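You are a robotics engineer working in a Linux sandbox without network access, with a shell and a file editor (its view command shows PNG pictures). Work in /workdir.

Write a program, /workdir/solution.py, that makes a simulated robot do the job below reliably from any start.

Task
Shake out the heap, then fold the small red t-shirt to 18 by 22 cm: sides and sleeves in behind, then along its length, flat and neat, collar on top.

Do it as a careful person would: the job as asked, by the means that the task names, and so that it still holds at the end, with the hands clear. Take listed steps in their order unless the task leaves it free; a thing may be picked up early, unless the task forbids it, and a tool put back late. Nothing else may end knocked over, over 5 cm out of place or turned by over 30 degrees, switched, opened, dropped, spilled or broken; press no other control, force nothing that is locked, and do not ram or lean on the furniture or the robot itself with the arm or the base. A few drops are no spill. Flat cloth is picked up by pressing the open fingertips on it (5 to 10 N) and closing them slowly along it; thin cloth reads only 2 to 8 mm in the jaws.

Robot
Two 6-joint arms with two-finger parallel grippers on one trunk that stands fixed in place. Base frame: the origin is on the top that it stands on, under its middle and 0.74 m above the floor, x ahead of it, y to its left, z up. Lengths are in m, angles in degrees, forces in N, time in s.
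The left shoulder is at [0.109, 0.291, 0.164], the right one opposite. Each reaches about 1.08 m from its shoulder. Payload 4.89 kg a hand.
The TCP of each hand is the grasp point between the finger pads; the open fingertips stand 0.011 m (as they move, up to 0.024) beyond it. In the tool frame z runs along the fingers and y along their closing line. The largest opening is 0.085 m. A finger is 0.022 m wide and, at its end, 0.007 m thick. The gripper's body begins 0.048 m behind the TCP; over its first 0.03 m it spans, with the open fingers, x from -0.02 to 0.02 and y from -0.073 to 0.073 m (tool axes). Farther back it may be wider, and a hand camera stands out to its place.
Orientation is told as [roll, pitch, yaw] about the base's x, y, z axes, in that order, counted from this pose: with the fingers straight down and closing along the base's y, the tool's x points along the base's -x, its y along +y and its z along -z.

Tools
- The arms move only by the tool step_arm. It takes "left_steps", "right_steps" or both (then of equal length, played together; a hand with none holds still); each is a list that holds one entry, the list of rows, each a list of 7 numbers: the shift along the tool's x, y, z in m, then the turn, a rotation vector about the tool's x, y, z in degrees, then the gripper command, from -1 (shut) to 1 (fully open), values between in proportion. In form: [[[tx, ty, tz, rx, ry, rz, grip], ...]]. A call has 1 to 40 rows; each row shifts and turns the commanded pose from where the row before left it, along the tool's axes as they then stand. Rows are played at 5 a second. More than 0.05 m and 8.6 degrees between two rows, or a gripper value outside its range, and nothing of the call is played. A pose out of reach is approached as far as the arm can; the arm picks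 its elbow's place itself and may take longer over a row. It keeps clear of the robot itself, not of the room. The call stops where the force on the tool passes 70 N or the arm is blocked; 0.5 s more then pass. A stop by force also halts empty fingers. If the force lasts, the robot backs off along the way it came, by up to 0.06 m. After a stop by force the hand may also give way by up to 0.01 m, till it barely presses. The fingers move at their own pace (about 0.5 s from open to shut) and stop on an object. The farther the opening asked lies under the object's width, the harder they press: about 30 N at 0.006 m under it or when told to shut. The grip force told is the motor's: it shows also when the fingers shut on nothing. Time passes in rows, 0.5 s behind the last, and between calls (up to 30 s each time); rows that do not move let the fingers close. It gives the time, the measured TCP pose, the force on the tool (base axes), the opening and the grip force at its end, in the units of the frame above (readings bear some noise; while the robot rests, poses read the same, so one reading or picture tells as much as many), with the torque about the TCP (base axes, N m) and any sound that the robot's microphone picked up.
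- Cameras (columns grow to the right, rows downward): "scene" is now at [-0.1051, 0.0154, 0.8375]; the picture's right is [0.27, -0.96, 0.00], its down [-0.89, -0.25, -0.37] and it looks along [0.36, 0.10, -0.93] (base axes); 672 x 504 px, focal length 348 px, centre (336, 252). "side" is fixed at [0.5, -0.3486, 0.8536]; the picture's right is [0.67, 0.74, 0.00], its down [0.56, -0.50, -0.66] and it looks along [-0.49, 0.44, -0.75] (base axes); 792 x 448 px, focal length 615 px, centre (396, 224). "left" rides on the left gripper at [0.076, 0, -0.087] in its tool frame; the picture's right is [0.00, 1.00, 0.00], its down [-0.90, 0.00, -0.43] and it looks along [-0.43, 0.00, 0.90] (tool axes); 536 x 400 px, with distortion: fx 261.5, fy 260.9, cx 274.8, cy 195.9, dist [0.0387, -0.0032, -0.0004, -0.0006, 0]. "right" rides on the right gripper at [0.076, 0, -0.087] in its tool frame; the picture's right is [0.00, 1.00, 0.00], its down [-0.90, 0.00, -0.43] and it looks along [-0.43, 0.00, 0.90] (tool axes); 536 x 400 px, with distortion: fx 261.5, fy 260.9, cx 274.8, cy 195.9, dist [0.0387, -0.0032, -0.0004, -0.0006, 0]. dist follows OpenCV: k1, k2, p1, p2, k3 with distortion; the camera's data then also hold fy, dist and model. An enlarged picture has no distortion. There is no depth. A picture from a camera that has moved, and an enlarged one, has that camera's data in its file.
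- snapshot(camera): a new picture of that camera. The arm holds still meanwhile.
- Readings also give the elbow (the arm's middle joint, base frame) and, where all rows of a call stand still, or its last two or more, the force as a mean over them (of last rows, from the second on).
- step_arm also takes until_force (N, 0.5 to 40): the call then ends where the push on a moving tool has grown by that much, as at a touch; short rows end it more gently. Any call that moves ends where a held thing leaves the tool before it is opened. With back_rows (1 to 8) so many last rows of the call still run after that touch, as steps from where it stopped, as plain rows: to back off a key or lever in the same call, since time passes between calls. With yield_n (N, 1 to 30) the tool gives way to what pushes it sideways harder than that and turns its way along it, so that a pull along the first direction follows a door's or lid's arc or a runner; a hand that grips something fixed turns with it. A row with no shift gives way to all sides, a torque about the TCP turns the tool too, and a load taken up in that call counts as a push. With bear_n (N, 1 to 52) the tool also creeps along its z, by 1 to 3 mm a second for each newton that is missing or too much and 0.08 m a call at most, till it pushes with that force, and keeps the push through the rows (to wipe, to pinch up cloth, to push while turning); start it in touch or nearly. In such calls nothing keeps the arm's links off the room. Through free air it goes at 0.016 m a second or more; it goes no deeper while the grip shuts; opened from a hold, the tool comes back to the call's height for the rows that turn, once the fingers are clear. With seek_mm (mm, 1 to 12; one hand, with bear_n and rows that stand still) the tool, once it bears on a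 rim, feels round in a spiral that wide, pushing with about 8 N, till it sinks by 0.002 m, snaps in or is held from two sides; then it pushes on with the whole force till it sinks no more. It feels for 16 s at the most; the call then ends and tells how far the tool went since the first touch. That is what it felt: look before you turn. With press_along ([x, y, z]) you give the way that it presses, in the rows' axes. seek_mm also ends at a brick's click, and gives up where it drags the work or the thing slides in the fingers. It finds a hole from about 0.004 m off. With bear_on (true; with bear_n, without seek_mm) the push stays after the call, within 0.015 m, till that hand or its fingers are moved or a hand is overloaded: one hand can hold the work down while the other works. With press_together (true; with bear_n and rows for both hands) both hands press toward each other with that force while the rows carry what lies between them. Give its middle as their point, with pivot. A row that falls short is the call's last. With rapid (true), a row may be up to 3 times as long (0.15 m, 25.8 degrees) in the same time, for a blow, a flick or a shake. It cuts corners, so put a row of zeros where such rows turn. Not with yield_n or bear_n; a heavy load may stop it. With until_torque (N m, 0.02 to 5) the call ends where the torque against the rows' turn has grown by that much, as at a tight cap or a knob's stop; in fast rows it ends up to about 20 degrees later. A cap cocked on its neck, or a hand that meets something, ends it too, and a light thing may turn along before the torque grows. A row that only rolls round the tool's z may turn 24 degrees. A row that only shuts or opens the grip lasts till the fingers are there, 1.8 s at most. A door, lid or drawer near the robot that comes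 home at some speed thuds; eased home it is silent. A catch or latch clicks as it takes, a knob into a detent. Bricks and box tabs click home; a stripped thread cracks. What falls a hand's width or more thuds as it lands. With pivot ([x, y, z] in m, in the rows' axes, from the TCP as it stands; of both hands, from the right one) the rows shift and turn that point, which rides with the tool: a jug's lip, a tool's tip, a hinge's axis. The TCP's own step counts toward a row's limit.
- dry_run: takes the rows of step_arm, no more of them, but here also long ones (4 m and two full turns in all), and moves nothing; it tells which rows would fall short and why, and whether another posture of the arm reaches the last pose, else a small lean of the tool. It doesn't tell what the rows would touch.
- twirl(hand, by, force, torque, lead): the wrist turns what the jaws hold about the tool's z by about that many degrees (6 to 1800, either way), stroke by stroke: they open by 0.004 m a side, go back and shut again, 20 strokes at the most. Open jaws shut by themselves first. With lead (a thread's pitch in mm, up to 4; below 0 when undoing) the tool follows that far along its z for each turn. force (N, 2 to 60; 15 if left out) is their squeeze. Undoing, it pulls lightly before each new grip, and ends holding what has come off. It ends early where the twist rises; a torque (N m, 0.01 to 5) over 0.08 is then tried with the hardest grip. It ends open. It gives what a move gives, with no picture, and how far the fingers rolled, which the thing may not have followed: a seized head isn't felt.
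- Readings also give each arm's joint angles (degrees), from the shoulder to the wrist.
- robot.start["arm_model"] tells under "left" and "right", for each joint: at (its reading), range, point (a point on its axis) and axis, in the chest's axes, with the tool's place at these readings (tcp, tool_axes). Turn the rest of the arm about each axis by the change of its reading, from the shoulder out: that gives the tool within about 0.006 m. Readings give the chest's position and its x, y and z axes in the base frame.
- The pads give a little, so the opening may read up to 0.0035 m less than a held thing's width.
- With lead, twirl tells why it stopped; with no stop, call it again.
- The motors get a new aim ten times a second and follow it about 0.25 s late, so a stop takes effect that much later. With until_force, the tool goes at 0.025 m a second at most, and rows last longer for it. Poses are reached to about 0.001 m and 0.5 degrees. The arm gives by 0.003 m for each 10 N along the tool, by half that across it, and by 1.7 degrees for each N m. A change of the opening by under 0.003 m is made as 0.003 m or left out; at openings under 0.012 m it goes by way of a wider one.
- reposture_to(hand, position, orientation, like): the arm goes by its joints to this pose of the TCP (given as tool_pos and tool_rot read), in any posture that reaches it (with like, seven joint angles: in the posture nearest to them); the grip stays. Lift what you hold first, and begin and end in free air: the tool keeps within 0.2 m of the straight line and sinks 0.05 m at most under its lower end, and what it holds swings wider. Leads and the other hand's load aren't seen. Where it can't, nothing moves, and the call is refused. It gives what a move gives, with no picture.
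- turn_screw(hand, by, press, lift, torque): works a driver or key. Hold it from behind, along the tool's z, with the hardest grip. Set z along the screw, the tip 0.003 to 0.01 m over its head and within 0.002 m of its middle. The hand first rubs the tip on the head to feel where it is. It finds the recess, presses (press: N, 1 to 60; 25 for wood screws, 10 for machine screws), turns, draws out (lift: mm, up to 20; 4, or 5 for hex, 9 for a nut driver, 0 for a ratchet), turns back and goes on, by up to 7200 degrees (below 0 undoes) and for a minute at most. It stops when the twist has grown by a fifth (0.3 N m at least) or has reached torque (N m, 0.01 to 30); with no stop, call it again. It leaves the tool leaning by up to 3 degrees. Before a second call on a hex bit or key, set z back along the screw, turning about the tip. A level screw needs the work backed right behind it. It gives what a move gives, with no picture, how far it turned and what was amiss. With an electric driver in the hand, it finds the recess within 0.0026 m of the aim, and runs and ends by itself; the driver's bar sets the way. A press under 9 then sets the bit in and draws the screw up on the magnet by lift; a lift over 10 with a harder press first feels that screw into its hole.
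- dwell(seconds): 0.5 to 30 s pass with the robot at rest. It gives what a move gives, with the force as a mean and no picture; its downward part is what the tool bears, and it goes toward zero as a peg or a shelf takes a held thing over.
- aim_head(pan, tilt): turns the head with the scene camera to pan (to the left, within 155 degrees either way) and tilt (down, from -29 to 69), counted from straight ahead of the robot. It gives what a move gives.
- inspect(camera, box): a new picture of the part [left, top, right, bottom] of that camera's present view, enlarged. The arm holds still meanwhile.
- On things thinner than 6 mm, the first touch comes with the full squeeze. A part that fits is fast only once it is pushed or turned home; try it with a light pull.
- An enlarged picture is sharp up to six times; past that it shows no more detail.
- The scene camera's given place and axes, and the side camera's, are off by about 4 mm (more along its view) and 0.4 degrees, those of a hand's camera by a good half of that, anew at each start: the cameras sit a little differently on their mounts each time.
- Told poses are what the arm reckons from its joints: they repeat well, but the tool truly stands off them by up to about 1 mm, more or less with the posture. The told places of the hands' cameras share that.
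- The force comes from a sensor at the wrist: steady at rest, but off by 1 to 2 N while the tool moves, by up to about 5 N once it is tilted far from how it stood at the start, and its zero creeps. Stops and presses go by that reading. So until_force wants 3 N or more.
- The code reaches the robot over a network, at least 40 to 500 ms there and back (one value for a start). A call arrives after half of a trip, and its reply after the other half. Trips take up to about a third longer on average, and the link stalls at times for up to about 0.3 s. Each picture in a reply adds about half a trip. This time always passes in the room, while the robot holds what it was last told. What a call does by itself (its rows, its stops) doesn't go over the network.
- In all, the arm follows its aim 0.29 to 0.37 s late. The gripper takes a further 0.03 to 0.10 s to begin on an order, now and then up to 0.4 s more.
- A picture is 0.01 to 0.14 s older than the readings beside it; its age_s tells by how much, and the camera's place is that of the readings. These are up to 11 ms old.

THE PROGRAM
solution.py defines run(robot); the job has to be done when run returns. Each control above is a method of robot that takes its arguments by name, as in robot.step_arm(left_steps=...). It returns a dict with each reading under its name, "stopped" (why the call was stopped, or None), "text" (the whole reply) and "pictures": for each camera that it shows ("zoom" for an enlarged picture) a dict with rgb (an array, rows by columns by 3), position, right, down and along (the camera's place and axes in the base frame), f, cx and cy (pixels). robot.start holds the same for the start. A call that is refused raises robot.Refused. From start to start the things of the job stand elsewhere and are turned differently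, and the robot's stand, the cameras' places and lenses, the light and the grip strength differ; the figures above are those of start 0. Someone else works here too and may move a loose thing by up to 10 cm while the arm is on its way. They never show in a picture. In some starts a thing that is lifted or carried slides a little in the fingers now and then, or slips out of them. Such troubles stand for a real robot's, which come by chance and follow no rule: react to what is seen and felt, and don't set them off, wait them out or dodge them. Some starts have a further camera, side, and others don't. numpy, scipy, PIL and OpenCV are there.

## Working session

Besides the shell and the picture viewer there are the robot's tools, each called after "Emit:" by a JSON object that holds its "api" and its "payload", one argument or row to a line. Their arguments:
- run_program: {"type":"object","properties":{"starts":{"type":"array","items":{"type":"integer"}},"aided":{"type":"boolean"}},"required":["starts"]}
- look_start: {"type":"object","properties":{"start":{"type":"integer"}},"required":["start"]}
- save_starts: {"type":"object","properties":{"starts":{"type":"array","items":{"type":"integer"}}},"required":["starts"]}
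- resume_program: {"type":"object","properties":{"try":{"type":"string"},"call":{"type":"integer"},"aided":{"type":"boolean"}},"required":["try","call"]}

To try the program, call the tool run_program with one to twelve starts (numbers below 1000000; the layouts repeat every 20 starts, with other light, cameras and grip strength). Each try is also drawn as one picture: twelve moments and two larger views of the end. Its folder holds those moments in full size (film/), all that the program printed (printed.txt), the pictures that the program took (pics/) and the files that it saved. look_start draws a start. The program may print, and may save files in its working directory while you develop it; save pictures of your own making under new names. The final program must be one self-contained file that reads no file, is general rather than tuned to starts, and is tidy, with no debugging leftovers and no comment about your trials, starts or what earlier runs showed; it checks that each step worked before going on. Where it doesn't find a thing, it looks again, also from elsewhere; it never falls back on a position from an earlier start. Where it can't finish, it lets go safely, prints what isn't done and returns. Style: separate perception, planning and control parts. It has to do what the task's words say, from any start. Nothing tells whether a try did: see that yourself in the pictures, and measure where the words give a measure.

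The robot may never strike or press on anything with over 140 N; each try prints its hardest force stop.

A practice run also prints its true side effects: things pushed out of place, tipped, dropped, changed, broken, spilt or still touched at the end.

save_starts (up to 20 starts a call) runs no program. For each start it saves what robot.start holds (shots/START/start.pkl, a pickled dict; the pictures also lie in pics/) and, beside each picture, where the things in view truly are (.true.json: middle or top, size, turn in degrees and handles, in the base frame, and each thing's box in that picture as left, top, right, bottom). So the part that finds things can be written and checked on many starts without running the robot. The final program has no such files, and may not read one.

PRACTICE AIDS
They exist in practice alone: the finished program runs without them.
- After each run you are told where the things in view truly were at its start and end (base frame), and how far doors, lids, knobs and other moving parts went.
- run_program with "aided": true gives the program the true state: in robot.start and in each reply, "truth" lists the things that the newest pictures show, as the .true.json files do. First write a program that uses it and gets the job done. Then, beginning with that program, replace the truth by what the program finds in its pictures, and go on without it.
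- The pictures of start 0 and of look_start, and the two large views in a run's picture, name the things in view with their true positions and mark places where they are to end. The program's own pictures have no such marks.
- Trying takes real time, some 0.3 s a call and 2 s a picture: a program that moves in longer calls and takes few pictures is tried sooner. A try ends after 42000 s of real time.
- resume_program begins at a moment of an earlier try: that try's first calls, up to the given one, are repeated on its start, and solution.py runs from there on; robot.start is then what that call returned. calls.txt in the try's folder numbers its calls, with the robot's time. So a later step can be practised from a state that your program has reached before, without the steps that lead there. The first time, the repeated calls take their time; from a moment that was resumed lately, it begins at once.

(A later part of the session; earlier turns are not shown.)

Emit:
{"api": "run_program", "payload": {
  "starts": [112,113,114,115,116,117,118,119,120,121,126,129],
  "aided": true
}}

```text
start 112: the program ran to its end; ended at 239 s after 92 calls; force stops 0; side effects: none; picture: runs/032_start112/film.png
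truly, at the start (base frame, m): small red t-shirt middle [0.238, 0.07, 0.032], its own corners (two of the hem, then the upper outer ends) [[0.159, 0.066, 0.001], [0.231, 0.075, 0.001], [0.287, -0.028, 0.001], [0.183, 0.147, 0.001]], the middle of its top edge [0.322, 0.048, 0.005], 20% lying open; welcome sign middle [0.617, -0.114, 0.025], turned -90.0 degrees; ironing basket middle [0.51, -0.402, 0.045], turned -1.0 degrees
truly, at the end (base frame, m): small red t-shirt middle [0.363, -0.072, 0.011], its own corners (two of the hem, then the upper outer ends) [[0.389, -0.196, 0.018], [0.332, -0.193, 0.018], [0.425, -0.067, 0.014], [0.353, -0.055, 0.009]], the middle of its top edge [0.354, -0.151, 0.008], 28% lying open; ironing basket middle [0.51, -0.402, 0.045], turned -1.0 degrees; welcome sign middle [0.617, -0.114, 0.025], turned -90.0 degrees

start 113: the program ran to its end; ended at 259 s after 92 calls; force stops 0; side effects: none; picture: runs/032_start113/film.png
truly, at the start (base frame, m): small red t-shirt middle [0.188, 0.07, 0.032], its own corners (two of the hem, then the upper outer ends) [[0.109, 0.066, 0.001], [0.181, 0.075, 0.001], [0.237, -0.028, 0.001], [0.133, 0.147, 0.001]], the middle of its top edge [0.272, 0.048, 0.005], 20% lying open; welcome sign middle [0.567, -0.114, 0.025], turned -90.0 degrees
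truly, at the end (base frame, m): small red t-shirt middle [0.314, -0.082, 0.011], its own corners (two of the hem, then the upper outer ends) [[0.346, -0.186, 0.023], [0.292, -0.198, 0.01], [0.352, -0.079, 0.012], [0.327, -0.096, 0.008]], the middle of its top edge [0.309, -0.178, 0.008], 28% lying open; ironing basket middle [0.467, -0.411, 0.045], turned 0.0 degrees; welcome sign middle [0.567, -0.114, 0.025], turned -90.0 degrees

start 114: the program ran to its end; ended at 267 s after 107 calls; force stops 0; side effects: none; picture: runs/032_start114/film.png
truly, at the start (base frame, m): small red t-shirt middle [0.182, 0.002, 0.032], its own corners (two of the hem, then the upper outer ends) [[0.261, 0.006, 0.001], [0.189, -0.003, 0.001], [0.133, 0.1, 0.001], [0.237, -0.075, 0.001]], the middle of its top edge [0.098, 0.024, 0.005], 20% lying open; welcome sign middle [0.567, -0.164, 0.025], turned -90.0 degrees
truly, at the end (base frame, m): small red t-shirt middle [0.326, -0.066, 0.012], its own corners (two of the hem, then the upper outer ends) [[0.377, -0.165, 0.023], [0.316, -0.171, 0.01], [0.382, -0.069, 0.022], [0.357, -0.036, 0.013]], the middle of its top edge [0.324, -0.166, 0.012], 25% lying open; ironing basket middle [0.425, -0.457, 0.045], turned -3.0 degrees; welcome sign middle [0.567, -0.164, 0.025], turned -90.0 degrees

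start 115: the program ran to its end; ended at 203 s after 91 calls; force stops 0; side effects: none; picture: runs/032_start115/film.png
truly, at the start (base frame, m): small red t-shirt middle [0.238, 0.07, 0.032], its own corners (two of the hem, then the upper outer ends) [[0.159, 0.066, 0.001], [0.231, 0.075, 0.001], [0.287, -0.028, 0.001], [0.183, 0.147, 0.001]], the middle of its top edge [0.322, 0.048, 0.005], 20% lying open; welcome sign middle [0.617, -0.114, 0.025], turned -90.0 degrees
truly, at the end (base frame, m): small red t-shirt middle [0.359, -0.07, 0.011], its own corners (two of the hem, then the upper outer ends) [[0.384, -0.192, 0.014], [0.324, -0.177, 0.013], [0.411, -0.08, 0.019], [0.41, -0.053, 0.009]], the middle of its top edge [0.358, -0.164, 0.009], 28% lying open; ironing basket middle [0.517, -0.405, 0.045], turned -1.0 degrees; welcome sign middle [0.617, -0.114, 0.025], turned -90.0 degrees

start 116: the program ran to its end; ended at 242 s after 92 calls; force stops 0; side effects: none; picture: runs/032_start116/film.png
truly, at the start (base frame, m): small red t-shirt middle [0.238, 0.07, 0.032], its own corners (two of the hem, then the upper outer ends) [[0.159, 0.066, 0.001], [0.231, 0.075, 0.001], [0.287, -0.028, 0.001], [0.183, 0.147, 0.001]], the middle of its top edge [0.322, 0.048, 0.005], 20% lying open; welcome sign middle [0.617, -0.114, 0.025], turned -90.0 degrees; ironing basket middle [0.516, -0.41, 0.045], turned 2.0 degrees
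truly, at the end (base frame, m): small red t-shirt middle [0.352, -0.081, 0.012], its own corners (two of the hem, then the upper outer ends) [[0.381, -0.196, 0.012], [0.344, -0.201, 0.016], [0.384, -0.051, 0.019], [0.4, -0.067, 0.009]], the middle of its top edge [0.353, -0.17, 0.008], 27% lying open; ironing basket middle [0.516, -0.41, 0.045], turned 2.0 degrees; welcome sign middle [0.617, -0.114, 0.025], turned -90.0 degrees

start 117: the program ran to its end; ended at 257 s after 107 calls; force stops 0; side effects: none; picture: runs/032_start117/film.png
truly, at the start (base frame, m): small red t-shirt middle [0.232, 0.052, 0.032], its own corners (two of the hem, then the upper outer ends) [[0.311, 0.056, 0.001], [0.239, 0.047, 0.001], [0.183, 0.15, 0.001], [0.287, -0.025, 0.001]], the middle of its top edge [0.148, 0.074, 0.005], 20% lying open; welcome sign middle [0.617, -0.114, 0.025], turned -90.0 degrees; ironing basket middle [0.515, -0.411, 0.045], turned 0.0 degrees
truly, at the end (base frame, m): small red t-shirt middle [0.356, -0.065, 0.012], its own corners (two of the hem, then the upper outer ends) [[0.392, -0.181, 0.012], [0.347, -0.181, 0.015], [0.333, -0.063, 0.013], [0.385, -0.011, 0.013]], the middle of its top edge [0.369, -0.159, 0.007], 26% lying open; ironing basket middle [0.515, -0.411, 0.045], turned 0.0 degrees; welcome sign middle [0.617, -0.114, 0.025], turned -90.0 degrees

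start 118: the program ran to its end; ended at 247 s after 90 calls; force stops 0; side effects: none; picture: runs/032_start118/film.png
truly, at the start (base frame, m): small red t-shirt middle [0.238, 0.07, 0.032], its own corners (two of the hem, then the upper outer ends) [[0.159, 0.066, 0.001], [0.231, 0.075, 0.001], [0.287, -0.028, 0.001], [0.183, 0.147, 0.001]], the middle of its top edge [0.322, 0.048, 0.005], 20% lying open; welcome sign middle [0.617, -0.114, 0.025], turned -90.0 degrees
truly, at the end (base frame, m): small red t-shirt middle [0.38, -0.092, 0.012], its own corners (two of the hem, then the upper outer ends) [[0.445, -0.21, 0.015], [0.346, -0.207, 0.015], [0.425, -0.082, 0.02], [0.39, -0.14, 0.004]], the middle of its top edge [0.348, -0.136, 0.029], 27% lying open; ironing basket middle [0.475, -0.403, 0.045], turned -2.0 degrees; welcome sign middle [0.617, -0.114, 0.025], turned -90.0 degrees

start 119: the program ran to its end; ended at 263 s after 108 calls; force stops 0; side effects: none; picture: runs/032_start119/film.png
truly, at the start (base frame, m): small red t-shirt middle [0.182, 0.002, 0.032], its own corners (two of the hem, then the upper outer ends) [[0.261, 0.006, 0.001], [0.189, -0.003, 0.001], [0.133, 0.1, 0.001], [0.237, -0.075, 0.001]], the middle of its top edge [0.098, 0.024, 0.005], 20% lying open; welcome sign middle [0.567, -0.164, 0.025], turned -90.0 degrees; ironing basket middle [0.451, -0.457, 0.045], turned 1.0 degrees
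truly, at the end (base frame, m): small red t-shirt middle [0.33, -0.071, 0.012], its own corners (two of the hem, then the upper outer ends) [[0.392, -0.189, 0.027], [0.292, -0.178, 0.006], [0.384, -0.074, 0.018], [0.337, -0.041, 0.009]], the middle of its top edge [0.328, -0.154, 0.006], 27% lying open; ironing basket middle [0.451, -0.457, 0.045], turned 1.0 degrees; welcome sign middle [0.567, -0.164, 0.025], turned -90.0 degrees

start 120: the program ran to its end; ended at 226 s after 96 calls; force stops 0; side effects: none; picture: runs/032_start120/film.png
truly, at the start (base frame, m): small red t-shirt middle [0.188, 0.07, 0.032], its own corners (two of the hem, then the upper outer ends) [[0.109, 0.066, 0.001], [0.181, 0.075, 0.001], [0.237, -0.028, 0.001], [0.133, 0.147, 0.001]], the middle of its top edge [0.272, 0.048, 0.005], 20% lying open; welcome sign middle [0.567, -0.114, 0.025], turned -90.0 degrees
truly, at the end (base frame, m): small red t-shirt middle [0.315, -0.113, 0.012], its own corners (two of the hem, then the upper outer ends) [[0.344, -0.222, 0.015], [0.299, -0.219, 0.017], [0.375, -0.137, 0.018], [0.293, -0.152, 0.007]], the middle of its top edge [0.29, -0.17, 0.027], 27% lying open; ironing basket middle [0.41, -0.398, 0.045], turned -1.0 degrees; welcome sign middle [0.567, -0.114, 0.025], turned -90.0 degrees

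start 121: the program ran to its end; ended at 257 s after 107 calls; force stops 0; side effects: none; picture: runs/032_start121/film.png
truly, at the start (base frame, m): small red t-shirt middle [0.232, 0.052, 0.032], its own corners (two of the hem, then the upper outer ends) [[0.311, 0.056, 0.001], [0.239, 0.047, 0.001], [0.183, 0.15, 0.001], [0.287, -0.025, 0.001]], the middle of its top edge [0.148, 0.074, 0.005], 20% lying open; welcome sign middle [0.617, -0.114, 0.025], turned -90.0 degrees; ironing basket middle [0.472, -0.413, 0.045], turned 2.0 degrees
truly, at the end (base frame, m): small red t-shirt middle [0.355, -0.064, 0.011], its own corners (two of the hem, then the upper outer ends) [[0.385, -0.186, 0.016], [0.325, -0.181, 0.011], [0.411, -0.055, 0.018], [0.352, -0.054, 0.008]], the middle of its top edge [0.354, -0.156, 0.006], 27% lying open; ironing basket middle [0.472, -0.413, 0.045], turned 2.0 degrees; welcome sign middle [0.617, -0.114, 0.025], turned -90.0 degrees

start 126: the program ran to its end; ended at 251 s after 107 calls; force stops 0; side effects: none; picture: runs/032_start126/film.png
truly, at the start (base frame, m): small red t-shirt middle [0.182, 0.052, 0.032], its own corners (two of the hem, then the upper outer ends) [[0.261, 0.056, 0.001], [0.189, 0.047, 0.001], [0.133, 0.15, 0.001], [0.237, -0.025, 0.001]], the middle of its top edge [0.098, 0.074, 0.005], 20% lying open; welcome sign middle [0.567, -0.114, 0.025], turned -90.0 degrees
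truly, at the end (base frame, m): small red t-shirt middle [0.304, -0.043, 0.013], its own corners (two of the hem, then the upper outer ends) [[0.338, -0.152, 0.024], [0.299, -0.159, 0.018], [0.296, -0.021, 0.021], [0.309, 0.001, 0.012]], the middle of its top edge [0.315, -0.137, 0.016], 25% lying open; ironing basket middle [0.472, -0.401, 0.045], turned 1.0 degrees; welcome sign middle [0.567, -0.114, 0.025], turned -90.0 degrees

start 129: the program ran to its end; ended at 281 s after 108 calls; force stops 0; side effects: none; picture: runs/032_start129/film.png
truly, at the start (base frame, m): small red t-shirt middle [0.232, 0.052, 0.032], its own corners (two of the hem, then the upper outer ends) [[0.311, 0.056, 0.001], [0.239, 0.047, 0.001], [0.183, 0.15, 0.001], [0.287, -0.025, 0.001]], the middle of its top edge [0.148, 0.074, 0.005], 20% lying open; welcome sign middle [0.617, -0.114, 0.025], turned -90.0 degrees; ironing basket middle [0.517, -0.411, 0.045], turned 0.0 degrees
truly, at the end (base frame, m): small red t-shirt middle [0.375, -0.083, 0.011], its own corners (two of the hem, then the upper outer ends) [[0.403, -0.184, 0.006], [0.363, -0.191, 0.01], [0.436, -0.067, 0.019], [0.367, -0.102, 0.008]], the middle of its top edge [0.368, -0.173, 0.02], 28% lying open; ironing basket middle [0.517, -0.411, 0.045], turned 0.0 degrees; welcome sign middle [0.617, -0.114, 0.025], turned -90.0 degrees
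```

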